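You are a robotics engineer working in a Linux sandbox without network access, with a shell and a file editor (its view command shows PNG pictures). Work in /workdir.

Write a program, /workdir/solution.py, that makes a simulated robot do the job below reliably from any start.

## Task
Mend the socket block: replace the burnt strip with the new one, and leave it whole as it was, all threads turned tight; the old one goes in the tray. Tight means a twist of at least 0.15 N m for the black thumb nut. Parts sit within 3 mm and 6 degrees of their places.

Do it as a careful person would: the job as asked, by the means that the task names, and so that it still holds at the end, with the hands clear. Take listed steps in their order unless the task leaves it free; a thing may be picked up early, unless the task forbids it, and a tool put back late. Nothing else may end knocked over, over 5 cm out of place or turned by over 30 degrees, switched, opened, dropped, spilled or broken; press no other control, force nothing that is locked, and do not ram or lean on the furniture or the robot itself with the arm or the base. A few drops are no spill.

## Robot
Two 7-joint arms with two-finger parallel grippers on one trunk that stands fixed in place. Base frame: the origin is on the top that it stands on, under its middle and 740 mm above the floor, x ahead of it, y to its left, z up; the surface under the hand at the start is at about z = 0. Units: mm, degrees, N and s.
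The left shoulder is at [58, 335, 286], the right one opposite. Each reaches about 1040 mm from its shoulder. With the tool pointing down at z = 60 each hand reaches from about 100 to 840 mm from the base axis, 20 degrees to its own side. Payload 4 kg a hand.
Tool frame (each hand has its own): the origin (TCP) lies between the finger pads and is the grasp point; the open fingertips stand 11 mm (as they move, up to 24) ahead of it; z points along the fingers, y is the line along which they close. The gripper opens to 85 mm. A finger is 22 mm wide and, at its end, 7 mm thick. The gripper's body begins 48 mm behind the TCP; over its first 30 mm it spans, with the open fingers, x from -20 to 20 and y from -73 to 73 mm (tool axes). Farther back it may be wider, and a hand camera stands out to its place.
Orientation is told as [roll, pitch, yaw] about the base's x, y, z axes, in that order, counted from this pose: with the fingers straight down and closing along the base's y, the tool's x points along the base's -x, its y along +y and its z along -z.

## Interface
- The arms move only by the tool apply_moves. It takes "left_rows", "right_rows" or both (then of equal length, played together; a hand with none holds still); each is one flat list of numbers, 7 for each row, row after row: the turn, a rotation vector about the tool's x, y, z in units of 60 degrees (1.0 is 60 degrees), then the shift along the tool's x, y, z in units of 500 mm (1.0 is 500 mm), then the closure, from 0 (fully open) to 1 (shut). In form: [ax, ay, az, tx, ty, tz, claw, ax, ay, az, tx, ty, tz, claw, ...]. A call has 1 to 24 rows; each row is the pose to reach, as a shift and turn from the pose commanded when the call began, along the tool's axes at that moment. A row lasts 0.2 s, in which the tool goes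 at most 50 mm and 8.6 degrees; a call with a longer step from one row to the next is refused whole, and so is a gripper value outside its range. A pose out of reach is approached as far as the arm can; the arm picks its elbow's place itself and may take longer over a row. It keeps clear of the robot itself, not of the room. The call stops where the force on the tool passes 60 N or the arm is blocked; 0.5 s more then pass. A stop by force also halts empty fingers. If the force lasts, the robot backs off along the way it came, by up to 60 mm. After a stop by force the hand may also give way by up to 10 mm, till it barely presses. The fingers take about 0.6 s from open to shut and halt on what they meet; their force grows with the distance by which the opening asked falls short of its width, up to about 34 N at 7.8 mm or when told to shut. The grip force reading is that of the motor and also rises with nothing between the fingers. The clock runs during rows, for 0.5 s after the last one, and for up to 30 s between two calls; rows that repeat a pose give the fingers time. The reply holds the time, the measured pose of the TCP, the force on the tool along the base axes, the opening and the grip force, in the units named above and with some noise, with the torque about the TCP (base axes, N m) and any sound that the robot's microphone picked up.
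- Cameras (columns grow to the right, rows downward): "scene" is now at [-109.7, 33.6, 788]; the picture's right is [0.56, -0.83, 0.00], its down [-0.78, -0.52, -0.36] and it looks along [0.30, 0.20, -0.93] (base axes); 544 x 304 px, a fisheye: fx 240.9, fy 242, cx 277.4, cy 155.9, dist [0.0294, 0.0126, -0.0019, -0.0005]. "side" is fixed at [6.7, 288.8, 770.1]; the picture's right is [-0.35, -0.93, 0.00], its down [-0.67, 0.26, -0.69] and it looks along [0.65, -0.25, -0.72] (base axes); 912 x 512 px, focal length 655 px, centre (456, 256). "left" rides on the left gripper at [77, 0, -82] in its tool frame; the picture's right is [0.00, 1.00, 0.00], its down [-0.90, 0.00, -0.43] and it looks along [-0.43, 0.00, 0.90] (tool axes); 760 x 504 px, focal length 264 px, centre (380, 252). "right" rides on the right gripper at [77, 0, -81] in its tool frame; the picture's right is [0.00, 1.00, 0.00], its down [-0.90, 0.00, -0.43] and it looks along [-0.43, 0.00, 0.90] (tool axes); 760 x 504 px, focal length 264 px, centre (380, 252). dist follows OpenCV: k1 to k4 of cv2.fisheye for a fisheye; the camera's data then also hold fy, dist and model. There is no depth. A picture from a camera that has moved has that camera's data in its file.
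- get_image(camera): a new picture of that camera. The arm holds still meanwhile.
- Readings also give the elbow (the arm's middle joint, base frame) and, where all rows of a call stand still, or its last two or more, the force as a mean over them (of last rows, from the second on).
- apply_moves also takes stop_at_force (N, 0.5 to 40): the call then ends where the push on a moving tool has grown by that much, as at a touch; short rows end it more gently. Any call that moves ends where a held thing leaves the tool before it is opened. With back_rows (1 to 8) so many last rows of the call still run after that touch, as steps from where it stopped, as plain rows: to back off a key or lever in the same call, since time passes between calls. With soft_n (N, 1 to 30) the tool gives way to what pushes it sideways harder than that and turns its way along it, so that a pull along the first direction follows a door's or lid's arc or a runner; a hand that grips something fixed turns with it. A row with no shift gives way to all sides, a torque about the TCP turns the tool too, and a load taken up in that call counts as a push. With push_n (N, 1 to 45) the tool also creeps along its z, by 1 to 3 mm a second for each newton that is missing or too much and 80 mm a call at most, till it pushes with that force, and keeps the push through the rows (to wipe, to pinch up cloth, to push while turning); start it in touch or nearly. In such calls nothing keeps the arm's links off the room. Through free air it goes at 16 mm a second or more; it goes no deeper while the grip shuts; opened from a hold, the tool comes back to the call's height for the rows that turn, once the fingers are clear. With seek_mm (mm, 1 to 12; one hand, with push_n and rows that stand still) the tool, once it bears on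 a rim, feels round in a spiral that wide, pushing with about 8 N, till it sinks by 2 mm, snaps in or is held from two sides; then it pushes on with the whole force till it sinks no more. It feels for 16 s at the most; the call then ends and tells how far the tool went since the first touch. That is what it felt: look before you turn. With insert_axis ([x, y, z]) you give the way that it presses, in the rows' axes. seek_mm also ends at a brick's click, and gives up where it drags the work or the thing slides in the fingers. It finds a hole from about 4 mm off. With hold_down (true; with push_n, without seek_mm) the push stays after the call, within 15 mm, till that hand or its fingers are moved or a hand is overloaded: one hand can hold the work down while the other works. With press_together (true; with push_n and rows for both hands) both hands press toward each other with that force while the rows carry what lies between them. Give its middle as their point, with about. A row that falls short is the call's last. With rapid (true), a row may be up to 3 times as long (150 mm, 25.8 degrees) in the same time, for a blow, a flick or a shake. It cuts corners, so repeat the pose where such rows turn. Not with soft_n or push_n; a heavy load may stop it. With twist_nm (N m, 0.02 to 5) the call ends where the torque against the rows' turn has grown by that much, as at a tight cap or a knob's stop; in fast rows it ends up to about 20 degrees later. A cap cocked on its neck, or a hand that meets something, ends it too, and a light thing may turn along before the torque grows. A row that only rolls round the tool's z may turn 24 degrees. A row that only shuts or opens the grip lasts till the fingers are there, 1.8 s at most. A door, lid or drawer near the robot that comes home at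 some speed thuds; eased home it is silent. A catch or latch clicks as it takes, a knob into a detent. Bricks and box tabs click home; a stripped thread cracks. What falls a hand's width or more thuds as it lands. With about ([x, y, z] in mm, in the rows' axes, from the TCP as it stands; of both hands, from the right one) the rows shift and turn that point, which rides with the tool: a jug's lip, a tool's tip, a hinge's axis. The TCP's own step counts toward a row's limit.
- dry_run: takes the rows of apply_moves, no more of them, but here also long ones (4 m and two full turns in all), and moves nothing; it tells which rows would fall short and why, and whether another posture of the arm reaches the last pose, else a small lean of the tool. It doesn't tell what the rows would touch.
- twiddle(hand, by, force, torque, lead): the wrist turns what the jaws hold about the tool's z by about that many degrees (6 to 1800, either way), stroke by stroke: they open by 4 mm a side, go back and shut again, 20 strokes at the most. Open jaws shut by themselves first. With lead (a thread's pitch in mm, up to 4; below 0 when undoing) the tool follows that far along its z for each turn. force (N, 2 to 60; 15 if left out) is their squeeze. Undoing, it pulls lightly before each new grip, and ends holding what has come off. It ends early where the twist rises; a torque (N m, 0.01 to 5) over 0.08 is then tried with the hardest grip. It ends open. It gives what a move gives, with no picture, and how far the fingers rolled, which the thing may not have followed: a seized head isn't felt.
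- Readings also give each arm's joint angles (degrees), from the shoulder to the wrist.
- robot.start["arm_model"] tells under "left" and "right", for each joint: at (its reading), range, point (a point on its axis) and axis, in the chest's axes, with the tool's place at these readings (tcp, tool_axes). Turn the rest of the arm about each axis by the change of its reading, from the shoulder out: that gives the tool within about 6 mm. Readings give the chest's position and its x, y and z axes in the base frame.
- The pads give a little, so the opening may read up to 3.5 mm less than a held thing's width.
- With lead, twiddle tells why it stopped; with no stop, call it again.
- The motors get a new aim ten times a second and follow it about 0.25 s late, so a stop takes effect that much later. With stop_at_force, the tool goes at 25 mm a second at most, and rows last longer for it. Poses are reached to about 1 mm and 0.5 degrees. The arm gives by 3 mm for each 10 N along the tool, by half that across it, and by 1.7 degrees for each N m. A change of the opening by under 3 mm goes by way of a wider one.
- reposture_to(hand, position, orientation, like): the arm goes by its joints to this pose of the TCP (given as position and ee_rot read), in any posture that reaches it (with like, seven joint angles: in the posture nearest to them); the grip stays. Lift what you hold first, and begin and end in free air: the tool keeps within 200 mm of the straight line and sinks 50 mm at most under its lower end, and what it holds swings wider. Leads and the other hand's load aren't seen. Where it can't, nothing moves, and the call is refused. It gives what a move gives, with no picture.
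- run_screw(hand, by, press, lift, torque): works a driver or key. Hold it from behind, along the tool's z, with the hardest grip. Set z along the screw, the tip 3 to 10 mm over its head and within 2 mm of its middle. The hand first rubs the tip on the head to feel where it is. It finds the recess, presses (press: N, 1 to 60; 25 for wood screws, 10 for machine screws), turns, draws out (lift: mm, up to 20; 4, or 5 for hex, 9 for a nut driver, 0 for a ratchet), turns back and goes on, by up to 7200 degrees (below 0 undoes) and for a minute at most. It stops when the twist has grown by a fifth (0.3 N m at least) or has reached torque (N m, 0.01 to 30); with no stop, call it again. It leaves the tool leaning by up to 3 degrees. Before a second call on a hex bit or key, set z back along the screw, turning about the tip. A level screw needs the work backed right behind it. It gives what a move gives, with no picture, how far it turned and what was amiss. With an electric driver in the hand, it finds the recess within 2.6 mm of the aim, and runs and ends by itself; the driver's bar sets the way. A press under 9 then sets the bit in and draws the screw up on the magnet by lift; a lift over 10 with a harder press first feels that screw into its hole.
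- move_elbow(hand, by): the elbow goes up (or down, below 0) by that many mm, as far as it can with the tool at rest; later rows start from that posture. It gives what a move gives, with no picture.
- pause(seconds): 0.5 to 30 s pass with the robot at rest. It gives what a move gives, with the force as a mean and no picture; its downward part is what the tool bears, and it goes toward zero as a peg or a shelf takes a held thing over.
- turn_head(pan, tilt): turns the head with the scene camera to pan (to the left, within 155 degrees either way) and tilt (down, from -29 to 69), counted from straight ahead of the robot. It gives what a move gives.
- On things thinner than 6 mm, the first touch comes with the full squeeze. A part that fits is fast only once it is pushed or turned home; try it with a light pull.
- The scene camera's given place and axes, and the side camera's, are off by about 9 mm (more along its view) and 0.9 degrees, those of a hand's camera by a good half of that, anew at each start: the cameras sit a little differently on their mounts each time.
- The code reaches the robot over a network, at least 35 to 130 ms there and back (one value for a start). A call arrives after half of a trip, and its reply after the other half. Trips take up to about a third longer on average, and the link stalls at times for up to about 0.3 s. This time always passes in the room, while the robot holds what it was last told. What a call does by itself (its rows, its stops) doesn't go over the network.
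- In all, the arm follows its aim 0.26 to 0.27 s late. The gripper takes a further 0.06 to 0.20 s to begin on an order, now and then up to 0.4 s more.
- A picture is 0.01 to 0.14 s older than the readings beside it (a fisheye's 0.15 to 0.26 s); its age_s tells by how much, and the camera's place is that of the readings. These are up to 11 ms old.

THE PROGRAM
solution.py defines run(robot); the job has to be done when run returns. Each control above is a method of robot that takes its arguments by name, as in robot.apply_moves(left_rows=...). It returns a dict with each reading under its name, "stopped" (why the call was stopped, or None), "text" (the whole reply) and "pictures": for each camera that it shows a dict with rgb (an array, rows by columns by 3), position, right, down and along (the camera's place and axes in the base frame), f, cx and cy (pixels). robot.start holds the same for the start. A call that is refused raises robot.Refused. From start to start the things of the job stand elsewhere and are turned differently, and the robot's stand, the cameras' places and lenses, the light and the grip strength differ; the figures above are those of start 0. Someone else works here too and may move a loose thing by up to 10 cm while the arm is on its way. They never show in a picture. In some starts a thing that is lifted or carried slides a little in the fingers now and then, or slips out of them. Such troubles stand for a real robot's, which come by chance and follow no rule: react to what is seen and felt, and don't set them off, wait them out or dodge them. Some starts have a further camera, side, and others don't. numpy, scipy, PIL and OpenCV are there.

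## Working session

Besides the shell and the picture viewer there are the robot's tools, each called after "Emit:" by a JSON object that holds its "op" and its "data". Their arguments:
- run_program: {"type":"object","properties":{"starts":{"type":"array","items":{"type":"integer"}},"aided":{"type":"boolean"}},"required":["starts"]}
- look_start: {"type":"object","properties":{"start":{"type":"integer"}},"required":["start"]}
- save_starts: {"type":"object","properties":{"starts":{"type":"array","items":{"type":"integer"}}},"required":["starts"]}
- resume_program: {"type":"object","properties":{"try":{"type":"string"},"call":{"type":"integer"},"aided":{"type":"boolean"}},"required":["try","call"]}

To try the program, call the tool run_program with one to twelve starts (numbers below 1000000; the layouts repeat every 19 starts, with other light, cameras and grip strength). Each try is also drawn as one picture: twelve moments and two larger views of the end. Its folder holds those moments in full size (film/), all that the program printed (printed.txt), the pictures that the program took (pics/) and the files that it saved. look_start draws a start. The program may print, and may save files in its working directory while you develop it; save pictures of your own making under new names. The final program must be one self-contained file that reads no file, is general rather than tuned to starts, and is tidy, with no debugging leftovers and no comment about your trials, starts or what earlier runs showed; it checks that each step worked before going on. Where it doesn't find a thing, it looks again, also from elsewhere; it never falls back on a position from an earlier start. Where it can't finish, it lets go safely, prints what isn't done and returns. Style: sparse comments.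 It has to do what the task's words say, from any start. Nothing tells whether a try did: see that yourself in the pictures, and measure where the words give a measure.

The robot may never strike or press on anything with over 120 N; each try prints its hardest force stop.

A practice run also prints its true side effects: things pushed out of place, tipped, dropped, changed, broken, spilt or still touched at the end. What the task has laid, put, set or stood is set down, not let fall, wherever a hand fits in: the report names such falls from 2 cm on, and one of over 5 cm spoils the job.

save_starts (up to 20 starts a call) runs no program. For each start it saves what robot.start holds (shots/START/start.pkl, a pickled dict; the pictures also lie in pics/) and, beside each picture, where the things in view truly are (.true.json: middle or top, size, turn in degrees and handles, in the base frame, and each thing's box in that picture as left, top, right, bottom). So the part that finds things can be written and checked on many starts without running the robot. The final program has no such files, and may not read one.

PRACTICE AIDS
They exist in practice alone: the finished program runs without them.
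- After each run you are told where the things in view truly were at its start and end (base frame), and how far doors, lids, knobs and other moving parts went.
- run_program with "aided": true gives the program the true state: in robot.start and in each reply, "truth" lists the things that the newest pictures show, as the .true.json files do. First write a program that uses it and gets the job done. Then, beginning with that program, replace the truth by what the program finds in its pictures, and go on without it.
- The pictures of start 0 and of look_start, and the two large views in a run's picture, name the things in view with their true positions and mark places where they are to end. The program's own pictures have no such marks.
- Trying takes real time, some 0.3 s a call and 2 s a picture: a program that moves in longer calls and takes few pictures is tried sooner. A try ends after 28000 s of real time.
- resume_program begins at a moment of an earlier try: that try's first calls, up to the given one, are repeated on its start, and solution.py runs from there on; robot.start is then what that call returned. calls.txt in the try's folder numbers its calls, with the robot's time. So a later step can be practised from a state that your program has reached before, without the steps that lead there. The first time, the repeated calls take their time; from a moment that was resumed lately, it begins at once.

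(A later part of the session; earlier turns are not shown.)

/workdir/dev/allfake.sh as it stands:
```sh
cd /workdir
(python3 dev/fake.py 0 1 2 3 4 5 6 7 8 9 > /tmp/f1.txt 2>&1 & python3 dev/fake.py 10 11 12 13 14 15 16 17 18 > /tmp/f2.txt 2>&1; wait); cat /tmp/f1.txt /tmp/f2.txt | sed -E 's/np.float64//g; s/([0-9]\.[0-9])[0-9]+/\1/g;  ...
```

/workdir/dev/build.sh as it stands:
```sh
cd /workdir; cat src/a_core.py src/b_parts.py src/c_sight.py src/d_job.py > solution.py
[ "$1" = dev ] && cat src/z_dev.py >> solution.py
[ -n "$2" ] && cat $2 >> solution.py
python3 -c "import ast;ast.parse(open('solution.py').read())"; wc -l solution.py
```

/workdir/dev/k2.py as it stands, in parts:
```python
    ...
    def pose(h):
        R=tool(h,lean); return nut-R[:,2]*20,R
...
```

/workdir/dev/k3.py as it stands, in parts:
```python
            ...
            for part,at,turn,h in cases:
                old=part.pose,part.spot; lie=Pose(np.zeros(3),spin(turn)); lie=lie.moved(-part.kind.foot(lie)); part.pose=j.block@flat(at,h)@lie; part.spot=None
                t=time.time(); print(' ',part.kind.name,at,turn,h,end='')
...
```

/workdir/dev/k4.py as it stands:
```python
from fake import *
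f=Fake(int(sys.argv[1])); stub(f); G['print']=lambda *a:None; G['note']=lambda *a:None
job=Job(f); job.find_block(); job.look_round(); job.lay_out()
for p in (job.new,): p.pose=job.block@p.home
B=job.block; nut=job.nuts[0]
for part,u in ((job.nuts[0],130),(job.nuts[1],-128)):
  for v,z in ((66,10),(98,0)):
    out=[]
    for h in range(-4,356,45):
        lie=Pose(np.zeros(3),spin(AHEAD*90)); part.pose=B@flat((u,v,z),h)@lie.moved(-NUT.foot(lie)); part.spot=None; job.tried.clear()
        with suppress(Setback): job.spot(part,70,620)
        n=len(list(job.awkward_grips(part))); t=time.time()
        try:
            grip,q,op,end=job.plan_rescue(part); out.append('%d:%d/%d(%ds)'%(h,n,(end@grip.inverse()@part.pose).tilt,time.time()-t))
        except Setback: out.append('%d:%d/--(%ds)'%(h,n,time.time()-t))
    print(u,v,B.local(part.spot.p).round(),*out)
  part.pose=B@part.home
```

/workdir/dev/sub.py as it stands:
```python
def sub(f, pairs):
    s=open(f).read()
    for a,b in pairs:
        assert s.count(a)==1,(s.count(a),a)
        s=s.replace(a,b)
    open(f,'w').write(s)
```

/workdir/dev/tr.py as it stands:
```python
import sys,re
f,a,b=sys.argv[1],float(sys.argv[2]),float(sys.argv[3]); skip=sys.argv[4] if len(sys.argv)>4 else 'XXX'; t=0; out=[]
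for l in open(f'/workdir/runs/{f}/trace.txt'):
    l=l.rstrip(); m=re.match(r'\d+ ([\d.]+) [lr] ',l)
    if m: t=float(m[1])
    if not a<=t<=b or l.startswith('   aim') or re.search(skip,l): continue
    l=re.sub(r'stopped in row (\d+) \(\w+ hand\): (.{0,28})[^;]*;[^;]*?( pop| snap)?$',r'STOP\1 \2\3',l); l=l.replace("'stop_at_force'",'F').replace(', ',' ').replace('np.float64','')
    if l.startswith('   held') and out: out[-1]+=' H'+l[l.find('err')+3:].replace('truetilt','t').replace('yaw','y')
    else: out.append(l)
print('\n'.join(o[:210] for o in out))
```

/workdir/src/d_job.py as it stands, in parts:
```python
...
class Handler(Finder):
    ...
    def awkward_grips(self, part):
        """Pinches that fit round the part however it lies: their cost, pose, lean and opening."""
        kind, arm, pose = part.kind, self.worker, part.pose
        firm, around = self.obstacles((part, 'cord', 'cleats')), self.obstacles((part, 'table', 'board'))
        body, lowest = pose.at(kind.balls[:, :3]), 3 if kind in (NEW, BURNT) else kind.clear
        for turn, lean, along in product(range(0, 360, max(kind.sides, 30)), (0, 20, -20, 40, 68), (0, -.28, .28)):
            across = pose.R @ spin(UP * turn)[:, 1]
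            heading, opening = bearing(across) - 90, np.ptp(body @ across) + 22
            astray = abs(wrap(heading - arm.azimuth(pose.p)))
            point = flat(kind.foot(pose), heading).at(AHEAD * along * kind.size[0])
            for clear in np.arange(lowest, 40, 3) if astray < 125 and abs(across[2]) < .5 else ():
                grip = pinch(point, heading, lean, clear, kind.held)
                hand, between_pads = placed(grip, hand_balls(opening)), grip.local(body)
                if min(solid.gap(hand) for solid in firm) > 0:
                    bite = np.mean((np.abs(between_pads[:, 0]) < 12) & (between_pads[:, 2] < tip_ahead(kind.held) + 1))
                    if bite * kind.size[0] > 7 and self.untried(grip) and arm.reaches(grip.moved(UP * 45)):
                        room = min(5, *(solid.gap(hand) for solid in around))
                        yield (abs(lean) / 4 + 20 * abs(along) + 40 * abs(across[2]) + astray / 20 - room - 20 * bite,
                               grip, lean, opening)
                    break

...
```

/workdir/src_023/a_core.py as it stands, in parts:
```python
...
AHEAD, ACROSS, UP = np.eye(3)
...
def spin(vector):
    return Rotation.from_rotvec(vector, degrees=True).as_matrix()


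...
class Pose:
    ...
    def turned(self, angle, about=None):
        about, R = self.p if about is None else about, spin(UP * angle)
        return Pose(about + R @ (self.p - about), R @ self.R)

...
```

```bash
cd /workdir && python3 - <<'E'
import sys; sys.path.insert(0,'dev')
from sub import sub
sub('src/d_job.py',[("""        for turn, lean, along in product(range(0, 360, max(kind.sides, 30)), (0, 20, -20, 40, 68), (0, -.28, .28)):
            across = pose.R @ spin(UP * turn)[:, 1]
""","""        for turn, skew, lean, along in product(range(0, 360, max(kind.sides, 30)), (0,) if kind.long else (0, -18, 18),
                                               (0, 20, -20, 40, 68), (0, -.28, .28)):
            across = pose.turned(skew).R @ spin(UP * turn)[:, 1]
"""),
("""                        yield (abs(lean) / 4 + 20 * abs(along) + 40 * abs(across[2]) + astray / 20 - room - 20 * bite,
                               grip, lean, opening)
""","""                        cost = abs(lean) / 4 + 20 * abs(along) + 40 * abs(across[2]) + 2 * abs(skew) + astray / 20
                        yield cost - room - 20 * bite, grip, lean, opening
""")])
E
export OPENBLAS_NUM_THREADS=1; cd dev; sed -i "s/part.pose=j.block@flat(at,h)@lie; part.spot=None/part.pose=j.block@flat(at,h)@lie; part.spot=None\n                with suppress(Setback): j.spot(part,70 if part.pose.tilt>60 else 24,620)/" k3.py; (python3 k3.py 0 > /tmp/a.txt &  python3 k4.py 9; wait; cat /tmp/a.txt | cut -c1-200)
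```

```text
130 66 [  30. -100.   10.] -4:15/46(0s) 41:27/44(0s) 86:20/43(0s) 131:17/44(0s) 176:21/18(0s) 221:54/2(0s) 266:40/22(1s) 311:25/3(0s)
130 98 [  30. -100.   10.] -4:15/46(0s) 41:26/44(0s) 86:21/43(0s) 131:23/44(0s) 176:21/18(0s) 221:52/2(0s) 266:42/22(0s) 311:37/22(0s)
-128 66 [-210.  140.    0.] -4:87/3(0s) 41:42/4(0s) 86:37/4(0s) 131:92/4(0s) 176:111/4(0s) 221:84/2(1s) 266:76/1(0s) 311:94/4(0s)
-128 98 [-210.  140.    0.] -4:113/23(0s) 41:42/4(0s) 86:37/4(0s) 131:96/4(0s) 176:124/4(0s) 221:84/1(1s) 266:74/1(0s) 311:102/4(0s)
LAYOUT 0
  outlet (69, 20, 22) [-36.  -0.  -0.] 0       rescue tilt 36 grip [69.  20.  56.5] head 270 lean 0 open 64 end [-191.   130.    21.4] head -0 lean -36 left 0 cpu 28
  outlet (-89, 75, 0) [-38.  -0.  -0.] 0       rescue tilt 38 grip [-89.   89.   31.5] head 270 lean 0 open 64 end [-200.   134.4   27.5] head 270 lean -36 left 2 cpu 28
  outlet (-68, 125, 0) [180.   0.   0.] 8       rescue tilt 180 grip [-85.4 122.5  27.3] head 8 lean 68 open 60 end [-220.   174.7   30.8] head 90 lean -52 left 60 cpu 28
  outlet (70, 130, 0) [180.   0.   0.] 40       rescue tilt 180 grip [ 60.6 122.1  33.2] head 40 lean 40 open 60 end [-220.   175.3   35. ] head 90 lean -56 left 84 cpu 29
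  outlet (0, 110, 0) [106.   0.   0.] 0       rescue tilt 106 grip [  0.  103.5  26.4] head 270 lean -20 open 64 end [-220.   152.2   21.9] head 270 lean 66 left 20 cpu 29
  outlet (0, 55, 10) [180.   0.   0.] 0       rescue tilt 180 grip [-0.  72.6 37.3] head 270 lean 68 open 64 end [-220.   174.7   29.1] head 90 lean -52 left 60 cpu 30
  outlet (0, 55, 10) [0. 0. 0.] 0       rescue tilt 0 grip [-0.  55.  41.5] head 270 lean 0 open 64 end [  0.  130.   31.5] head 270 lean 0 left 0 cpu 30
  thumb nut (131, 95, 0) [90.  0.  0.] 0       rescue tilt 90 grip [128.9 101.5  31.3] head -72 lean 20 open 41 end [  14.5 -109.    30.6] head 30 lean 66 left 47 cpu 32
  thumb nut (131, 105, 0) [90.  0.  0.] 180       rescue tilt 90 grip [131.  117.9  27.5] head 270 lean 40 open 40 end [  17.9 -107.    31.2] head 210 lean -48 left 2 cpu 32
  thumb nut (152, 138, 0) [180.   0.   0.] 0       rescue tilt 180 grip [133.5 138.   21.2] head -0 lean 68 open 40 end [  12.3 -110.2   34.3] head 210 lean -48 left 64 cpu 34
  thumb nut (-131, 130, 0) [180.   0.   0.] 0       rescue tilt 180 grip [-140.3  146.1   21.2] head -60 lean 68 open 39 end [-220.2  157.7   24. ] head 120 lean -48 left 64 cpu 36
  thumb nut (-131, 110, 0) [90.  0.  0.] 90       rescue tilt 90 grip [-124.2  110.    26.8] head -0 lean -20 open 40 end [-221.5  133.4   15.9] head 30 lean 66 left 4 cpu 36
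  thumb nut (-131, 78, 10) [0. 0. 0.] 0       rescue tilt 0 grip [-131.   78.   36.] head -30 lean 0 open 39 end [-130.  130.   26.] head -30 lean 0 left 0 cpu 37
  thumb nut (131, 50, 10) [180.   0.   0.] 0       rescue tilt 180 grip [118.1  72.4  31.2] head -60 lean 68 open 39 end [   8.6 -112.4   38.8] head 210 lean -52 left 60 cpu 38
```

```bash
cd /workdir && export OPENBLAS_NUM_THREADS=1; time bash dev/allfake.sh; bash dev/build.sh dev; cp -r src src_027
```

```text
0 ----- ok sim 1023 s, swings 2, pics 75, calls 630, cpu 26
1 ----- ok sim 1018 s, swings 2, pics 75, calls 624, cpu 11
2 ----- ok sim 857 s, swings 0, pics 72, calls 539, cpu 9
3 ----- ok sim 921 s, swings 4, pics 75, calls 562, cpu 11
4 ----- ok sim 1014 s, swings 2, pics 75, calls 621, cpu 26
5 ----- ok sim 1010 s, swings 0, pics 75, calls 618, cpu 11
6 ----- ok sim 1041 s, swings 2, pics 78, calls 643, cpu 12
7 ----- ok sim 929 s, swings 4, pics 75, calls 560, cpu 12
8 ----- ok sim 1035 s, swings 5, pics 75, calls 628, cpu 13
9 ----- ok sim 1041 s, swings 2, pics 75, calls 637, cpu 12
10 ----- ok sim 1013 s, swings 1, pics 75, calls 621, cpu 12
11 ----- ok sim 878 s, swings 6, pics 72, calls 553, cpu 9
12 ----- ok sim 1016 s, swings 2, pics 75, calls 624, cpu 11
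13 ----- ok sim 1026 s, swings 3, pics 75, calls 624, cpu 13
14 ----- ok sim 986 s, swings 1, pics 72, calls 605, cpu 7
15 ----- ok sim 1045 s, swings 5, pics 75, calls 639, cpu 11
16 ----- ok sim 1032 s, swings 2, pics 75, calls 622, cpu 12
17 ----- ok sim 859 s, swings 0, pics 72, calls 541, cpu 9
18 ----- ok sim 862 s, swings 2, pics 72, calls 544, cpu 9
1911 solution.py
real	2m22.421s
user	3m53.025s
sys	0m0.964s
```

Emit:
{"op": "run_program", "data": {"starts": [76,78,79,80,82,84,87,89,91,92,93,94], "aided": true}}

```text
start 76: the program ran to its end; ended at 1299 s after 839 calls; force stops 0; side effects: none; picture: runs/027_start76/film.png
truly, at the start (base frame, mm): new strip middle [973.0, -22.0, 18.0], turned 95.0 degrees; orange block cover middle [655.0, 70.0, 30.0], turned 180.0 degrees; white outlet middle [725.0, 70.0, 43.0], turned 180.0 degrees; white outlet middle [655.0, 70.0, 43.0], turned 180.0 degrees; white outlet middle [585.0, 70.0, 43.0], turned 180.0 degrees; black thumb nut middle [786.0, 70.0, 49.0], turned -180.0 degrees; black thumb nut middle [524.0, 70.0, 49.0], turned -180.0 degrees; tray top [372.0, -68.0, 14.0], turned 0.0 degrees; tray middle [372.0, -68.0, 21.0], turned -180.0 degrees; grey socket block base middle [630.0, 92.0, 32.0], turned 180.0 degrees; plywood repair board middle [655.0, 10.0, 8.0], turned -180.0 degrees; socket block leaflet middle [739.0, -283.0, 133.0], turned -171.0 degrees
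truly, at the end (base frame, mm): new strip middle [654.0, 82.0, 26.0], turned 180.0 degrees; orange block cover middle [654.0, 68.0, 30.0], turned 180.0 degrees; white outlet middle [725.0, 68.0, 43.0], turned 179.0 degrees; white outlet middle [655.0, 68.0, 43.0], turned 180.0 degrees; white outlet middle [585.0, 69.0, 43.0], turned 180.0 degrees; black thumb nut middle [786.0, 68.0, 49.0], turned -173.0 degrees; black thumb nut middle [524.0, 69.0, 49.0], turned -135.0 degrees; burnt strip middle [373.0, -70.0, 22.0], turned 180.0 degrees; tray top [371.0, -70.0, 14.0], turned 0.0 degrees
1046 Setback: the thumb nut is no longer where it was.
1299 The socket block is mended and the burnt strip is in the tray.

start 78: the program ran to its end; ended at 689 s after 473 calls; force stops 0; side effects: xb base tipped; xb base was pushed out of place; picture: runs/027_start78/film.png
truly, at the start (base frame, mm): new strip middle [663.0, 572.0, 18.0], turned 67.0 degrees; orange block cover middle [449.0, 477.0, 30.0], turned -135.0 degrees; white outlet middle [499.0, 527.0, 43.0], turned -135.0 degrees; white outlet middle [449.0, 477.0, 43.0], turned -135.0 degrees; white outlet middle [400.0, 428.0, 43.0], turned -135.0 degrees; black thumb nut middle [542.0, 570.0, 49.0], turned -135.0 degrees; black thumb nut middle [356.0, 385.0, 49.0], turned -135.0 degrees; tray top [347.0, 180.0, 14.0], turned 45.0 degrees; grey socket block base middle [416.0, 475.0, 32.0], turned -135.0 degrees; plywood repair board middle [492.0, 435.0, 8.0], turned -135.0 degrees; tray middle [347.0, 180.0, 21.0], turned -135.0 degrees; socket block leaflet middle [720.0, 252.0, 133.0], turned -140.0 degrees
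truly, at the end (base frame, mm): blue contact strip middle [482.0, 444.0, 16.0], turned -133.0 degrees; new strip middle [553.0, 471.0, 18.0], turned 45.0 degrees; orange block cover middle [364.0, 705.0, 12.0], turned -135.0 degrees; white outlet middle [407.0, 619.0, 9.0], turned -135.0 degrees; white outlet middle [357.0, 570.0, 9.0], turned -135.0 degrees; white outlet middle [308.0, 521.0, 9.0], turned -135.0 degrees; black thumb nut middle [456.0, 654.0, 8.0], turned -36.0 degrees; black thumb nut middle [244.0, 556.0, 8.0], turned -7.0 degrees; burnt strip middle [347.0, 181.0, 22.0], turned -135.0 degrees; tray top [347.0, 180.0, 14.0], turned 45.0 degrees
512 Setback: stopped in row 8 (left hand): the held thing left the tool.
580 Setback: the new strip does not go into its place.
612 Setback: neither hand can get at the new strip.
625 Setback: neither hand can get at the new strip.
638 Setback: neither hand can get at the new strip.
650 Setback: neither hand can get at the new strip.
661 Setback: neither hand can get at the new strip.
673 Setback: neither hand can get at the new strip.
685 Setback: neither hand can get at the new strip.
689 Stopped, as a step failed every time. Not done: fit the new strip; snap on the far outlet; snap on the middle outlet; snap on the near outlet; put on the cover; see that the outlets are home; screw the near thumb nut tight; screw the far thumb nut tight; see that the outlets stayed home; take the hand away.

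start 79: the program ran to its end; ended at 1110 s after 743 calls; force stops 0; side effects: none; picture: runs/027_start79/film.png
truly, at the start (base frame, mm): new strip middle [865.0, -142.0, 16.0], turned 119.0 degrees; orange block cover middle [555.0, 70.0, 30.0], turned 180.0 degrees; white outlet middle [625.0, 70.0, 43.0], turned 180.0 degrees; white outlet middle [555.0, 70.0, 43.0], turned 180.0 degrees; white outlet middle [485.0, 70.0, 43.0], turned 180.0 degrees; black thumb nut middle [686.0, 70.0, 49.0], turned -180.0 degrees; black thumb nut middle [424.0, 70.0, 49.0], turned -180.0 degrees; tray top [272.0, -68.0, 14.0], turned 0.0 degrees; socket block leaflet middle [541.0, -270.0, 133.0], turned -173.0 degrees; grey socket block base middle [530.0, 92.0, 32.0], turned 180.0 degrees; tray middle [272.0, -68.0, 21.0], turned -180.0 degrees; plywood repair board middle [555.0, 10.0, 8.0], turned -180.0 degrees
truly, at the end (base frame, mm): new strip middle [552.0, 82.0, 26.0], turned 180.0 degrees; orange block cover middle [553.0, 68.0, 30.0], turned 180.0 degrees; white outlet middle [623.0, 68.0, 43.0], turned 180.0 degrees; white outlet middle [553.0, 68.0, 43.0], turned 180.0 degrees; white outlet middle [483.0, 69.0, 43.0], turned 180.0 degrees; black thumb nut middle [684.0, 68.0, 49.0], turned -153.0 degrees; black thumb nut middle [422.0, 69.0, 49.0], turned -115.0 degrees; burnt strip middle [270.0, -71.0, 22.0], turned -180.0 degrees; tray top [271.0, -70.0, 14.0], turned 0.0 degrees; socket block leaflet middle [541.0, -270.0, 133.0], turned -173.0 degrees
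1110 The socket block is mended and the burnt strip is in the tray.

start 80: the program ran to its end; ended at 1231 s after 803 calls; force stops 0; side effects: none; picture: runs/027_start80/film.png
truly, at the start (base frame, mm): new strip middle [872.0, 43.0, 18.0], turned -78.0 degrees; orange block cover middle [655.0, 70.0, 30.0], turned 180.0 degrees; white outlet middle [725.0, 70.0, 43.0], turned 180.0 degrees; white outlet middle [655.0, 70.0, 43.0], turned 180.0 degrees; white outlet middle [585.0, 70.0, 43.0], turned 180.0 degrees; black thumb nut middle [786.0, 70.0, 49.0], turned -180.0 degrees; black thumb nut middle [524.0, 70.0, 49.0], turned -180.0 degrees; tray top [372.0, -68.0, 14.0], turned 0.0 degrees; socket block leaflet middle [567.0, -285.0, 133.0], turned -175.0 degrees; tray middle [372.0, -68.0, 21.0], turned -180.0 degrees; grey socket block base middle [630.0, 92.0, 32.0], turned 180.0 degrees; plywood repair board middle [655.0, 10.0, 8.0], turned -180.0 degrees
truly, at the end (base frame, mm): new strip middle [658.0, 84.0, 26.0], turned 0.0 degrees; orange block cover middle [658.0, 69.0, 30.0], turned 180.0 degrees; white outlet middle [728.0, 69.0, 43.0], turned -180.0 degrees; white outlet middle [658.0, 69.0, 43.0], turned 180.0 degrees; white outlet middle [588.0, 70.0, 43.0], turned 180.0 degrees; black thumb nut middle [789.0, 69.0, 49.0], turned -145.0 degrees; black thumb nut middle [527.0, 70.0, 49.0], turned -134.0 degrees; burnt strip middle [374.0, -70.0, 22.0], turned 180.0 degrees; tray top [374.0, -69.0, 14.0], turned 0.0 degrees; socket block leaflet middle [567.0, -285.0, 133.0], turned -175.0 degrees
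1231 The socket block is mended and the burnt strip is in the tray.

start 82: the program ran to its end; ended at 1276 s after 829 calls; force stops 0; side effects: none; picture: runs/027_start82/film.png
truly, at the start (base frame, mm): new strip middle [926.0, 37.0, 18.0], turned -59.0 degrees; orange block cover middle [655.0, 70.0, 30.0], turned 180.0 degrees; white outlet middle [725.0, 70.0, 43.0], turned 180.0 degrees; white outlet middle [655.0, 70.0, 43.0], turned 180.0 degrees; white outlet middle [585.0, 70.0, 43.0], turned 180.0 degrees; black thumb nut middle [786.0, 70.0, 49.0], turned -180.0 degrees; black thumb nut middle [524.0, 70.0, 49.0], turned -180.0 degrees; tray top [564.0, -48.0, 14.0], turned 165.0 degrees; socket block leaflet middle [557.0, -284.0, 133.0], turned -171.0 degrees; tray middle [564.0, -48.0, 21.0], turned -15.0 degrees; plywood repair board middle [655.0, 10.0, 8.0], turned -180.0 degrees; grey socket block base middle [630.0, 92.0, 32.0], turned 180.0 degrees
truly, at the end (base frame, mm): new strip middle [654.0, 84.0, 26.0], turned 0.0 degrees; orange block cover middle [654.0, 70.0, 30.0], turned 180.0 degrees; white outlet middle [724.0, 70.0, 43.0], turned 179.0 degrees; white outlet middle [654.0, 70.0, 43.0], turned 180.0 degrees; white outlet middle [584.0, 70.0, 43.0], turned -180.0 degrees; black thumb nut middle [785.0, 69.0, 49.0], turned -158.0 degrees; black thumb nut middle [523.0, 70.0, 49.0], turned -138.0 degrees; burnt strip middle [563.0, -48.0, 22.0], turned 165.0 degrees; tray top [563.0, -49.0, 14.0], turned 165.0 degrees; socket block leaflet middle [557.0, -284.0, 133.0], turned -171.0 degrees
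1276 The socket block is mended and the burnt strip is in the tray.

start 84: the program ran to its end; ended at 1292 s after 827 calls; force stops 0; side effects: none; picture: runs/027_start84/film.png
truly, at the start (base frame, mm): new strip middle [1007.0, -61.0, 18.0], turned 17.0 degrees; orange block cover middle [655.0, 70.0, 30.0], turned 180.0 degrees; white outlet middle [725.0, 70.0, 43.0], turned 180.0 degrees; white outlet middle [655.0, 70.0, 43.0], turned 180.0 degrees; white outlet middle [585.0, 70.0, 43.0], turned 180.0 degrees; black thumb nut middle [786.0, 70.0, 49.0], turned -180.0 degrees; black thumb nut middle [524.0, 70.0, 49.0], turned -180.0 degrees; tray top [372.0, -68.0, 14.0], turned 0.0 degrees; tray middle [372.0, -68.0, 21.0], turned -180.0 degrees; socket block leaflet middle [671.0, -297.0, 133.0], turned -180.0 degrees; grey socket block base middle [630.0, 92.0, 32.0], turned 180.0 degrees; plywood repair board middle [655.0, 10.0, 8.0], turned -180.0 degrees
truly, at the end (base frame, mm): new strip middle [655.0, 84.0, 26.0], turned -1.0 degrees; orange block cover middle [655.0, 70.0, 30.0], turned 180.0 degrees; white outlet middle [725.0, 70.0, 43.0], turned 180.0 degrees; white outlet middle [655.0, 70.0, 43.0], turned 180.0 degrees; white outlet middle [585.0, 71.0, 43.0], turned 180.0 degrees; black thumb nut middle [786.0, 70.0, 49.0], turned -154.0 degrees; black thumb nut middle [524.0, 71.0, 49.0], turned -132.0 degrees; burnt strip middle [373.0, -68.0, 22.0], turned -180.0 degrees; tray top [372.0, -68.0, 14.0], turned 0.0 degrees
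884 Setback: the thumb nut is no longer where it was.
1292 The socket block is mended and the burnt strip is in the tray.

start 87: the program ran to its end; ended at 546 s after 307 calls; force stops 0; side effects: none; picture: runs/027_start87/film.png
truly, at the start (base frame, mm): new strip middle [562.0, 445.0, 18.0], turned -167.0 degrees; orange block cover middle [414.0, 442.0, 30.0], turned -135.0 degrees; white outlet middle [463.0, 491.0, 43.0], turned -135.0 degrees; white outlet middle [414.0, 442.0, 43.0], turned -135.0 degrees; white outlet middle [364.0, 392.0, 43.0], turned -135.0 degrees; black thumb nut middle [506.0, 534.0, 49.0], turned -135.0 degrees; black thumb nut middle [321.0, 349.0, 49.0], turned -135.0 degrees; tray top [311.0, 144.0, 14.0], turned 45.0 degrees; tray middle [311.0, 144.0, 21.0], turned -135.0 degrees; grey socket block base middle [381.0, 439.0, 32.0], turned -135.0 degrees; plywood repair board middle [456.0, 399.0, 8.0], turned -135.0 degrees; socket block leaflet middle [684.0, 203.0, 133.0], turned -140.0 degrees
truly, at the end (base frame, mm): blue contact strip middle [425.0, 432.0, 26.0], turned -135.0 degrees; new strip middle [562.0, 445.0, 18.0], turned -167.0 degrees; orange block cover middle [372.0, 711.0, 12.0], turned -135.0 degrees; white outlet middle [374.0, 584.0, 9.0], turned -135.0 degrees; white outlet middle [323.0, 534.0, 9.0], turned -135.0 degrees; white outlet middle [239.0, 564.0, 9.0], turned -135.0 degrees; black thumb nut middle [421.0, 617.0, 8.0], turned -36.0 degrees; black thumb nut middle [378.0, 293.0, 18.0], turned -51.0 degrees; burnt strip middle [405.0, 452.0, 26.0], turned -135.0 degrees; tray top [312.0, 144.0, 14.0], turned 45.0 degrees
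463 Setback: the left arm has no clear way.
474 Setback: the left arm has no clear way.
482 Setback: the left arm has no clear way.
491 Setback: the left arm has no clear way.
498 Setback: the left arm has no clear way.
506 Setback: the left arm has no clear way.
517 Setback: the left arm has no clear way.
526 Setback: the left arm has no clear way.
533 Setback: the left arm has no clear way.
546 Stopped, as a step failed every time. Not done: put the burnt strip in the tray; fit the new strip; snap on the far outlet; snap on the middle outlet; snap on the near outlet; put on the cover; see that the outlets are home; screw the near thumb nut tight; screw the far thumb nut tight; see that the outlets stayed home; take the hand away.

start 89: the program ran to its end; ended at 1310 s after 822 calls; force stops 0; side effects: none; picture: runs/027_start89/film.png
truly, at the start (base frame, mm): new strip middle [997.0, -107.0, 18.0], turned 117.0 degrees; orange block cover middle [655.0, 70.0, 30.0], turned 180.0 degrees; white outlet middle [725.0, 70.0, 43.0], turned 180.0 degrees; white outlet middle [655.0, 70.0, 43.0], turned 180.0 degrees; white outlet middle [585.0, 70.0, 43.0], turned 180.0 degrees; black thumb nut middle [786.0, 70.0, 49.0], turned -180.0 degrees; black thumb nut middle [524.0, 70.0, 49.0], turned -180.0 degrees; tray top [372.0, -68.0, 14.0], turned 0.0 degrees; tray middle [372.0, -68.0, 21.0], turned -180.0 degrees; grey socket block base middle [630.0, 92.0, 32.0], turned 180.0 degrees; socket block leaflet middle [652.0, -292.0, 133.0], turned 176.0 degrees; plywood repair board middle [655.0, 10.0, 8.0], turned -180.0 degrees
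truly, at the end (base frame, mm): new strip middle [657.0, 83.0, 26.0], turned 180.0 degrees; orange block cover middle [656.0, 69.0, 30.0], turned 180.0 degrees; white outlet middle [727.0, 68.0, 43.0], turned 180.0 degrees; white outlet middle [657.0, 69.0, 43.0], turned 180.0 degrees; white outlet middle [587.0, 69.0, 43.0], turned 180.0 degrees; black thumb nut middle [788.0, 68.0, 49.0], turned -150.0 degrees; black thumb nut middle [526.0, 70.0, 49.0], turned 69.0 degrees; burnt strip middle [374.0, -71.0, 22.0], turned -180.0 degrees; tray top [373.0, -69.0, 14.0], turned 0.0 degrees
1310 The socket block is mended and the burnt strip is in the tray.

start 91: the program ran to its end; ended at 1342 s after 819 calls; force stops 0; side effects: none; picture: runs/027_start91/film.png
truly, at the start (base frame, mm): new strip middle [1006.0, -147.0, 16.0], turned -131.0 degrees; orange block cover middle [655.0, 70.0, 30.0], turned 180.0 degrees; white outlet middle [725.0, 70.0, 43.0], turned 180.0 degrees; white outlet middle [655.0, 70.0, 43.0], turned 180.0 degrees; white outlet middle [585.0, 70.0, 43.0], turned 180.0 degrees; black thumb nut middle [786.0, 70.0, 49.0], turned -180.0 degrees; black thumb nut middle [524.0, 70.0, 49.0], turned -180.0 degrees; tray top [372.0, -68.0, 14.0], turned 0.0 degrees; tray middle [372.0, -68.0, 21.0], turned -180.0 degrees; grey socket block base middle [630.0, 92.0, 32.0], turned 180.0 degrees; socket block leaflet middle [673.0, -288.0, 133.0], turned -174.0 degrees; plywood repair board middle [655.0, 10.0, 8.0], turned -180.0 degrees
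truly, at the end (base frame, mm): new strip middle [657.0, 82.0, 26.0], turned 180.0 degrees; orange block cover middle [657.0, 68.0, 30.0], turned 180.0 degrees; white outlet middle [727.0, 67.0, 43.0], turned 180.0 degrees; white outlet middle [657.0, 68.0, 43.0], turned -180.0 degrees; white outlet middle [587.0, 68.0, 43.0], turned 180.0 degrees; black thumb nut middle [788.0, 67.0, 49.0], turned -147.0 degrees; black thumb nut middle [526.0, 68.0, 49.0], turned -135.0 degrees; burnt strip middle [374.0, -70.0, 22.0], turned 180.0 degrees; tray top [374.0, -70.0, 14.0], turned 0.0 degrees
1342 The socket block is mended and the burnt strip is in the tray.

start 92: the program ran to its end; ended at 1314 s after 828 calls; force stops 0; side effects: none; picture: runs/027_start92/film.png
truly, at the start (base frame, mm): new strip middle [993.0, -151.0, 14.0], turned 161.0 degrees; orange block cover middle [655.0, 70.0, 30.0], turned 180.0 degrees; white outlet middle [725.0, 70.0, 43.0], turned 180.0 degrees; white outlet middle [655.0, 70.0, 43.0], turned 180.0 degrees; white outlet middle [585.0, 70.0, 43.0], turned 180.0 degrees; black thumb nut middle [786.0, 70.0, 49.0], turned -180.0 degrees; black thumb nut middle [524.0, 70.0, 49.0], turned -180.0 degrees; tray top [372.0, -68.0, 14.0], turned 0.0 degrees; tray middle [372.0, -68.0, 21.0], turned -180.0 degrees; socket block leaflet middle [584.0, -285.0, 133.0], turned 174.0 degrees; plywood repair board middle [655.0, 10.0, 8.0], turned -180.0 degrees; grey socket block base middle [630.0, 92.0, 32.0], turned 180.0 degrees
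truly, at the end (base frame, mm): new strip middle [656.0, 82.0, 26.0], turned 180.0 degrees; orange block cover middle [656.0, 68.0, 30.0], turned 180.0 degrees; white outlet middle [726.0, 68.0, 43.0], turned 180.0 degrees; white outlet middle [656.0, 68.0, 43.0], turned 180.0 degrees; white outlet middle [586.0, 69.0, 43.0], turned 180.0 degrees; black thumb nut middle [787.0, 68.0, 49.0], turned -152.0 degrees; black thumb nut middle [525.0, 69.0, 49.0], turned -134.0 degrees; burnt strip middle [373.0, -68.0, 22.0], turned 180.0 degrees; tray top [372.0, -70.0, 14.0], turned 0.0 degrees; socket block leaflet middle [584.0, -285.0, 133.0], turned 174.0 degrees
696 Setback: the new strip is no longer where it was.
1314 The socket block is mended and the burnt strip is in the tray.

start 93: the program ran to its end; ended at 1055 s after 757 calls; force stops 0; side effects: none; picture: runs/027_start93/film.png
truly, at the start (base frame, mm): new strip middle [738.0, 508.0, 18.0], turned -139.0 degrees; orange block cover middle [449.0, 477.0, 30.0], turned -135.0 degrees; white outlet middle [499.0, 527.0, 43.0], turned -135.0 degrees; white outlet middle [449.0, 477.0, 43.0], turned -135.0 degrees; white outlet middle [400.0, 428.0, 43.0], turned -135.0 degrees; black thumb nut middle [542.0, 570.0, 49.0], turned -135.0 degrees; black thumb nut middle [356.0, 385.0, 49.0], turned -135.0 degrees; tray top [347.0, 180.0, 14.0], turned 45.0 degrees; grey socket block base middle [416.0, 475.0, 32.0], turned -135.0 degrees; tray middle [347.0, 180.0, 21.0], turned -135.0 degrees; plywood repair board middle [492.0, 435.0, 8.0], turned -135.0 degrees; socket block leaflet middle [633.0, 152.0, 133.0], turned -129.0 degrees
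truly, at the end (base frame, mm): new strip middle [440.0, 490.0, 26.0], turned -135.0 degrees; orange block cover middle [449.0, 479.0, 30.0], turned -135.0 degrees; white outlet middle [499.0, 528.0, 43.0], turned -135.0 degrees; white outlet middle [450.0, 479.0, 43.0], turned -135.0 degrees; white outlet middle [400.0, 430.0, 43.0], turned -135.0 degrees; black thumb nut middle [543.0, 571.0, 49.0], turned -75.0 degrees; black thumb nut middle [356.0, 387.0, 49.0], turned -91.0 degrees; burnt strip middle [348.0, 181.0, 22.0], turned -135.0 degrees; tray top [347.0, 181.0, 14.0], turned 45.0 degrees
577 Setback: the outlet is no longer where it was.
620 Setback: the outlet lay awkwardly.
1055 The socket block is mended and the burnt strip is in the tray.

start 94: the program ran to its end; ended at 1129 s after 751 calls; force stops 0; side effects: none; picture: runs/027_start94/film.png
truly, at the start (base frame, mm): new strip middle [526.0, 410.0, 18.0], turned 78.0 degrees; orange block cover middle [414.0, 442.0, 30.0], turned -135.0 degrees; white outlet middle [463.0, 491.0, 43.0], turned -135.0 degrees; white outlet middle [414.0, 442.0, 43.0], turned -135.0 degrees; white outlet middle [364.0, 392.0, 43.0], turned -135.0 degrees; black thumb nut middle [506.0, 534.0, 49.0], turned -135.0 degrees; black thumb nut middle [321.0, 349.0, 49.0], turned -135.0 degrees; tray top [311.0, 144.0, 14.0], turned 45.0 degrees; tray middle [311.0, 144.0, 21.0], turned -135.0 degrees; socket block leaflet middle [614.0, 140.0, 133.0], turned -132.0 degrees; grey socket block base middle [381.0, 439.0, 32.0], turned -135.0 degrees; plywood repair board middle [456.0, 399.0, 8.0], turned -135.0 degrees
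truly, at the end (base frame, mm): new strip middle [406.0, 454.0, 26.0], turned 45.0 degrees; orange block cover middle [415.0, 444.0, 30.0], turned -136.0 degrees; white outlet middle [465.0, 493.0, 43.0], turned -135.0 degrees; white outlet middle [415.0, 443.0, 43.0], turned -136.0 degrees; white outlet middle [366.0, 394.0, 43.0], turned -135.0 degrees; black thumb nut middle [509.0, 535.0, 49.0], turned -77.0 degrees; black thumb nut middle [322.0, 351.0, 49.0], turned -82.0 degrees; burnt strip middle [311.0, 145.0, 22.0], turned -135.0 degrees; tray top [312.0, 145.0, 14.0], turned 45.0 degrees
477 Setback: the left arm has no clear way.
485 Setback: the left arm has no clear way.
492 Setback: the left arm has no clear way.
500 Setback: the left arm has no clear way.
506 Setback: the left arm has no clear way.
513 Setback: the left arm has no clear way.
588 Setback: the new strip is no longer where it was.
1129 The socket block is mended and the burnt strip is in the tray.
```

```bash
cd /workdir; grep "^##" runs/027_start78/trace.txt | awk '$2>=470 && $2<=615' | cut -c1-190; python3 dev/tr.py 027_start78 500 582 | cut -c1-200 | grep -v "aim" 
```

```text
## 483   touch 0.00
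## 491   study burnt strip True [-283.1 -139.    15.3] -0.20 tilt 0.1 err [-0.5  0.5  1.1] yaw -0.2 truetilt 0
## 491   located burnt strip [-283.1 -139.    15.3] -0.20 tilt 0.1 err [-0.5  0.5  1.1] yaw -0.2 truetilt 0
## 493   located tray [-283.5 -139.2   10. ] 0.10 tilt 0.0 err [-0.2  1.   0.3] yaw 0.0 truetilt 0
## 493 ==== fit new strip cpu 25
## 497   block [448.4 479.    0.3] 44.95
## 500   located new strip [217.5 -85.1  10. ] 21.90 tilt 0.0 err [-0.8  0.1 -0.2] yaw -0.2 truetilt 0
## 512   seat [  69.4 -114.7   -0.6]
## 512 Setback: stopped in row 8 (left hand): the held thing left the tool.
## 522   block [448.2 478.9   0.3] 44.95
## 531   study new strip True [ 103.8 -107.3    3.6] 17.20 tilt 8.8 err [-66.3 -19.6  -6.7] yaw -0.8 truetilt 0
## 531   located new strip [ 103.8 -107.3    3.6] 17.20 tilt 8.8 err [-66.3 -19.6  -6.7] yaw -0.8 truetilt 0
## 556   hold new strip err [-70.6  -0.   -1.9] yaw -0.0 truetilt 0 changed [ 2.2 -0.  -0.8] [-0.  -2.6  0. ]
## 568   press () {'force': 3, 'circle': 1.5} 50.50 [466.2 516.3  50.5]
## 573   press () {'force': 3, 'circle': 2.5} 50.40 [465.5 515.3  50.8]
## 577   press () {'force': 3, 'circle': 2.5} 50.40 [466.2 516.1  50.4]
## 580   press () {'force': 3, 'circle': 3.5} 50.10 [466.  516.   50.1]
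## 580   seat [-1.2 -0.3  0.5]
## 580 Setback: the new strip does not go into its place.
## 591   touch 0.30
## 600   block [472.2 459.3   0.3] 49.34
## 604   block [470.  456.4   0.3] 49.43
## 607   block [468.6 454.6   0.3] 49.48
## 609   located new strip [ -2.3 -48.1  10. ] -4.60 tilt 0.0 err [-69.6   5.4  -0.2] yaw -0.1 truetilt 0
## 612 Setback: neither hand can get at the new strip.
333 501.5 l travel<reach_for<take  p[648.4 535.9 88.9] w30.7 g0 f[0.0 -0.6 1.3] tq[0.09 -0.01 -0.01]
334 502.5 l settle<reach_for<take  p[648.3 537.3 62.4] w30.7 g0 f[0.9 0.2 0.5] tq[-0.04 0.02 0.0]
335 503.3 l settle<reach_for<take  p[648.3 539.4 60.5] w30.7 g0 f[-0.5 0.1 -0.3] tq[-0.03 0.03 0.01]
337 picture 33 ['reach_for' 'take' 'fit']
   confirm new strip ['confirmed' 'reach_for' 'take'] ways[0 1 5] moved [-0.1 -0.2  0. ] sure 0.98
338 505.9 l descend<reach_for<take {F: 8} p[648.9 540.4 42.8] w30.7 g0 f[-0.2 -0.6 -0.5] tq[-0.01 0.01 0.0]
339 507.1 l grip<close_on<take  p[648.9 540.4 42.7] w11.9 g28 f[0.23 -0.17 0.01] tq[0.03 -0.02 -0.01]
340 509.0 l comes_free<carry<put_in  p[648.7 540.3 47.8] w11.9 g28 f[-0.09 0.12 -0.35] tq[0.0 -0.01 0.04] H [-0.2  0.5  0.8] y -0.3 t 0
341 509.9 l carry<put_in<lower  p[648.9 541.4 50.7] w11.9 g28 f[0.3 -0.5 -0.6] tq[-0.01 0.03 -0.01] H [0.6 0.  0.7] y 0.2 t 0
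342 511.9 l carry<put_in<lower  p[544.0 432.1 50.1] w0.2 g20 f[0.0 -1.8 -0.1] tq[0.15 -0.03 -0.01] STOP8 the held thing left the tool H [-99.7  -8.7   7.2] y -11.2 t 0
## 512   seat [  69.4 -114.7   -0.6]
## 512 Setback: stopped in row 8 (left hand): the held thing left the tool.
343 513.1 l grip<let_go<recover  p[544.9 433.9 51.2] w30.1 g0 f[0.02 0.05 -0.08] tq[0.0 0.01 0.01]
344 515.0 l back_off<let_go<recover  p[544.9 434.2 94.7] w30.1 g0 f[-0.4 -0.1 -0.5] tq[-0.01 0.02 0.03]
345 516.0 l grip<recover  p[544.9 434.2 94.6] w40.1 g0 f[0.15 -0.26 -0.12] tq[-0.03 -0.02 0.0]
346 517.2 l back_off<recover  p[544.6 434.6 140.3] w40.1 g0 f[-0.6 0.0 0.7] tq[0.0 0.0 -0.01]
347 518.0 r travel<rest<recover  p[240.2 -48.6 476.7] w20.0 g0 f[0.7 0.7 -0.7] tq[-0.01 0.02 0.01]
348 519.4 l grip<view<check_block  p[544.2 433.9 139.7] w85.2 g0 f[0.07 0.17 -0.06] tq[0.02 0.03 -0.03]
349 520.5 l travel<view<check_block  p[433.8 466.2 156.3] w85.2 g0 f[0.1 -0.2 0.5] tq[-0.04 0.02 -0.03]
351 picture 34 ['view' 'check_block' 'fit']
   confirm base of the block ['find' 'check_block' 'fit'] ways[0 1 5] moved [-0.2 -0.1  0. ] sure 0.94
## 522   block [448.2 478.9   0.3] 44.95
352 523.9 l travel<view<look_at  p[553.0 445.5 162.5] w85.2 g0 f[1.0 -0.8 1.2] tq[-0.02 -0.02 0.01]
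354 picture 35 ['view' 'look_at' 'study' 'locate']
   confirm new strip ['find' 'study' 'locate'] ways[0 1 2 4 5] moved [ 20.  15. -50.] sure 0.30
   confirm new strip ['find' 'study' 'locate'] ways[0 1 2 4 5] moved [  6.8   9.4 -21. ] sure 0.84
   confirm new strip ['find' 'study' 'locate'] ways[0 1 2 4 5] moved [ 14.4  20.1 -47.7] sure 0.65
355 527.5 l travel<view<look_at  p[592.1 462.4 139.3] w85.2 g0 f[-0.3 0.4 -0.6] tq[0.0 0.01 -0.01]
357 picture 36 ['view' 'look_at' 'study' 'locate']
358 529.6 l travel<view<look_at  p[646.9 437.0 139.6] w85.2 g0 f[-0.1 0.9 -0.9] tq[0.01 0.01 -0.05]
360 picture 37 ['view' 'look_at' 'study' 'locate']
   confirm new strip ['measure' 'study' 'locate'] ways[0 1 2 4 5] moved [-6.8 -8.3 14.9] sure 0.72
## 531   study new strip True [ 103.8 -107.3    3.6] 17.20 tilt 8.8 err [-66.3 -19.6  -6.7] yaw -0.8 truetilt 0
## 531   located new strip [ 103.8 -107.3    3.6] 17.20 tilt 8.8 err [-66.3 -19.6  -6.7] yaw -0.8 truetilt 0
361 533.9 l travel<reach_for<take  p[614.8 510.0 88.3] w30.4 g0 f[0.5 -0.3 -0.4] tq[0.0 0.0 0.02]
362 534.9 l settle<reach_for<take  p[614.4 509.8 61.3] w30.4 g0 f[0.9 0.3 0.6] tq[0.0 0.03 0.0]
363 535.6 l settle<reach_for<take  p[614.1 507.5 59.3] w30.4 g0 f[0.0 0.1 0.3] tq[0.01 -0.02 0.0]
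365 picture 38 ['reach_for' 'take' 'fit']
   confirm new strip ['confirmed' 'reach_for' 'take'] ways[0 1 5] moved [1.8 1.9 0.4] sure 0.86
366 538.3 l descend<reach_for<take {F: 8} p[613.0 507.5 41.1] w30.4 g0 f[0.1 0.2 0.1] tq[0.0 0.02 0.0]
367 539.5 l grip<close_on<take  p[613.1 507.3 41.0] w11.9 g28 f[0.41 -0.09 -0.07] tq[0.02 0.0 0.0]
368 541.4 l comes_free<carry<put_in  p[612.8 506.8 46.0] w11.9 g28 f[-0.34 -0.08 -0.22] tq[0.0 -0.02 -0.04] H [-66.3 -21.3  -6.7] y 0.3 t 0
369 542.5 l carry<put_in<lower  p[613.2 507.5 70.9] w11.9 g27 f[-0.3 0.7 -0.4] tq[0.01 -0.02 -0.01] H [-66.2 -20.4  -6.8] y 0.3 t 0
370 544.3 l carry<put_in<lower  p[559.6 513.7 63.9] w11.9 g28 f[0.9 0.4 -0.3] tq[0.0 0.03 0.02] H [-68.2 -12.7  -2.9] y 0.1 t 3
371 545.1 l carry<put_in<lower  p[554.8 513.7 71.7] w11.9 g28 f[-0.4 0.2 -0.3] tq[0.0 0.01 0.03] H [-68.1 -12.5  -3.1] y -0.4 t 3
372 545.9 l carry<put_in<lower  p[551.5 514.3 80.3] w11.9 g28 f[-0.3 0.1 0.0] tq[0.0 0.0 -0.02] H [-69.  -12.3  -2.1] y 0.1 t 3
373 546.7 l carry<put_in<lower  p[540.5 515.4 79.5] w11.9 g28 f[0.0 1.3 -0.9] tq[-0.01 0.02 0.02] H [-68.6 -10.7  -1.6] y -0.2 t 4
374 547.6 l carry<put_in<lower  p[537.2 514.7 87.4] w11.9 g28 f[-0.2 -0.8 0.1] tq[0.06 0.0 -0.01] H [-69.4 -10.8  -1.6] y -0.4 t 4
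375 548.4 l carry<put_in<lower  p[528.6 515.4 86.0] w11.9 g28 f[-0.3 -0.3 -0.1] tq[-0.06 0.01 0.02] H [-69.6  -9.3  -0.8] y -0.4 t 4
376 549.2 l carry<put_in<lower  p[525.3 515.7 94.2] w11.9 g28 f[0.2 -0.4 -0.8] tq[-0.01 0.03 -0.01] H [-68.4  -8.5  -0.2] y 0.1 t 5
377 550.9 l carry<put_in<lower  p[505.4 517.0 91.4] w11.9 g28 f[0.7 -0.7 1.0] tq[-0.02 -0.03 -0.03] H [-69.4  -6.3   0.6] y -0.3 t 6
378 551.7 l carry<put_in<lower  p[501.4 517.7 99.7] w11.9 g28 f[-0.5 1.2 -0.6] tq[-0.04 0.0 0.01] H [-69.2  -5.3   1.3] y 0.2 t 6
379 552.7 l carry<put_in<lower  p[485.9 518.0 98.1] w11.9 g28 f[0.2 -0.5 0.1] tq[0.0 -0.03 -0.02] H [-69.1  -2.8   2.2] y 0.3 t 7
380 553.6 l carry<put_in<lower  p[483.8 519.4 81.7] w11.9 g28 f[0.1 -1.4 3.8] tq[0.22 -0.29 -0.12] H [-70.1  -2.2  -3.5] y 0.8 t 2
381 554.6 l carry<put_in<lower  p[467.0 519.2 76.2] w11.9 g28 f[0.1 0.6 -1.5] tq[0.0 -0.01 0.02] H [-70.8   0.2  -1.9] y -0.0 t 0
383 picture 39 ['check_hold' 'check' 'put_in' 'lower']
## 556   hold new strip err [-70.6  -0.   -1.9] yaw -0.0 truetilt 0 changed [ 2.2 -0.  -0.8] [-0.  -2.6  0. ]
384 557.6 l settle<put_in<lower  p[465.9 516.4 76.9] w11.9 g28 f[-0.4 0.2 -0.5] tq[0.0 0.04 0.0] H [-68.5   0.3   2.1] y -0.1 t 2
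385 559.3 l put_in<lower<fit {F: 5} p[465.5 517.3 55.7] w11.9 g27 f[-1.5 -0.7 2.4] tq[0.1 -0.11 0.0] H [-68.1  -0.    1.8] y -0.1 t 2
386 560.1 l settle<put_in<lower  p[466.0 517.0 55.7] w11.9 g28 f[-0.2 -0.1 5.6] tq[0.25 -0.19 0.04] H [-68.6  -0.1   1.8] y 0.1 t 2
387 560.9 l settle<put_in<lower  p[466.3 516.9 55.9] w11.9 g28 f[-0.5 0.7 4.4] tq[0.26 -0.23 0.1] H [-68.6  -0.6   2.2] y 0.3 t 2
388 561.7 l settle<put_in<lower  p[466.4 516.6 55.3] w11.9 g28 f[-0.2 1.1 4.9] tq[0.28 -0.15 0.04] H [-68.    0.2   1.5] y -0.1 t 2
389 562.4 l settle<put_in<lower  p[466.3 516.4 54.9] w11.9 g28 f[-0.1 -0.4 3.7] tq[0.26 -0.22 0.08] H [-68.2   0.1   1.1] y -0.1 t 2
390 564.2 l put_in<lower<fit {F: 5} p[466.0 515.8 50.3] w11.9 g28 f[0.9 0.5 1.3] tq[0.07 -0.05 0.0] STOP6 the force on the tool change H [-69.   -0.1  -0.2] y -0.2 t 2
391 568.0 l press<put_in<lower {'push_n': 3} p[466.2 516.3 50.5] w11.9 g27 f[0.7 0.9 1.7] tq[0.13 -0.14 0.01] H [-68.6   0.2  -0.8] y -0.3 t 2
## 568   press () {'force': 3 'circle': 1.5} 50.50 [466.2 516.3  50.5]
392 571.8 l press<put_in<lower {'push_n': 3} p[466.3 516.1 50.4] w11.9 g28 f[1.2 0.2 2.9] tq[0.18 -0.13 -0.02] H [-68.7  -0.    0.1] y -0.4 t 2
393 572.9 l press<put_in<lower  p[465.5 515.3 50.8] w11.9 g28 f[-0.22 0.18 1.25] tq[0.06 -0.02 0.01] H [-68.5   0.   -0.4] y -0.5 t 2
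## 573   press () {'force': 3 'circle': 2.5} 50.40 [465.5 515.3  50.8]
394 576.7 l press<put_in<lower {'push_n': 3} p[466.2 516.1 50.4] w11.9 g28 f[0.2 -0.2 2.5] tq[0.15 -0.11 0.03] H [-68.8  -0.    0.2] y -0.3 t 2
## 577   press () {'force': 3 'circle': 2.5} 50.40 [466.2 516.1  50.4]
395 580.5 l press<put_in<lower {'push_n': 3} p[466.0 516.0 50.1] w11.9 g28 f[0.6 0.5 2.4] tq[0.16 -0.13 0.04] H [-68.9   0.   -0.3] y -0.3 t 2
## 580   press () {'force': 3 'circle': 3.5} 50.10 [466.  516.   50.1]
## 580   seat [-1.2 -0.3  0.5]
## 580 Setback: the new strip does not go into its place.
```

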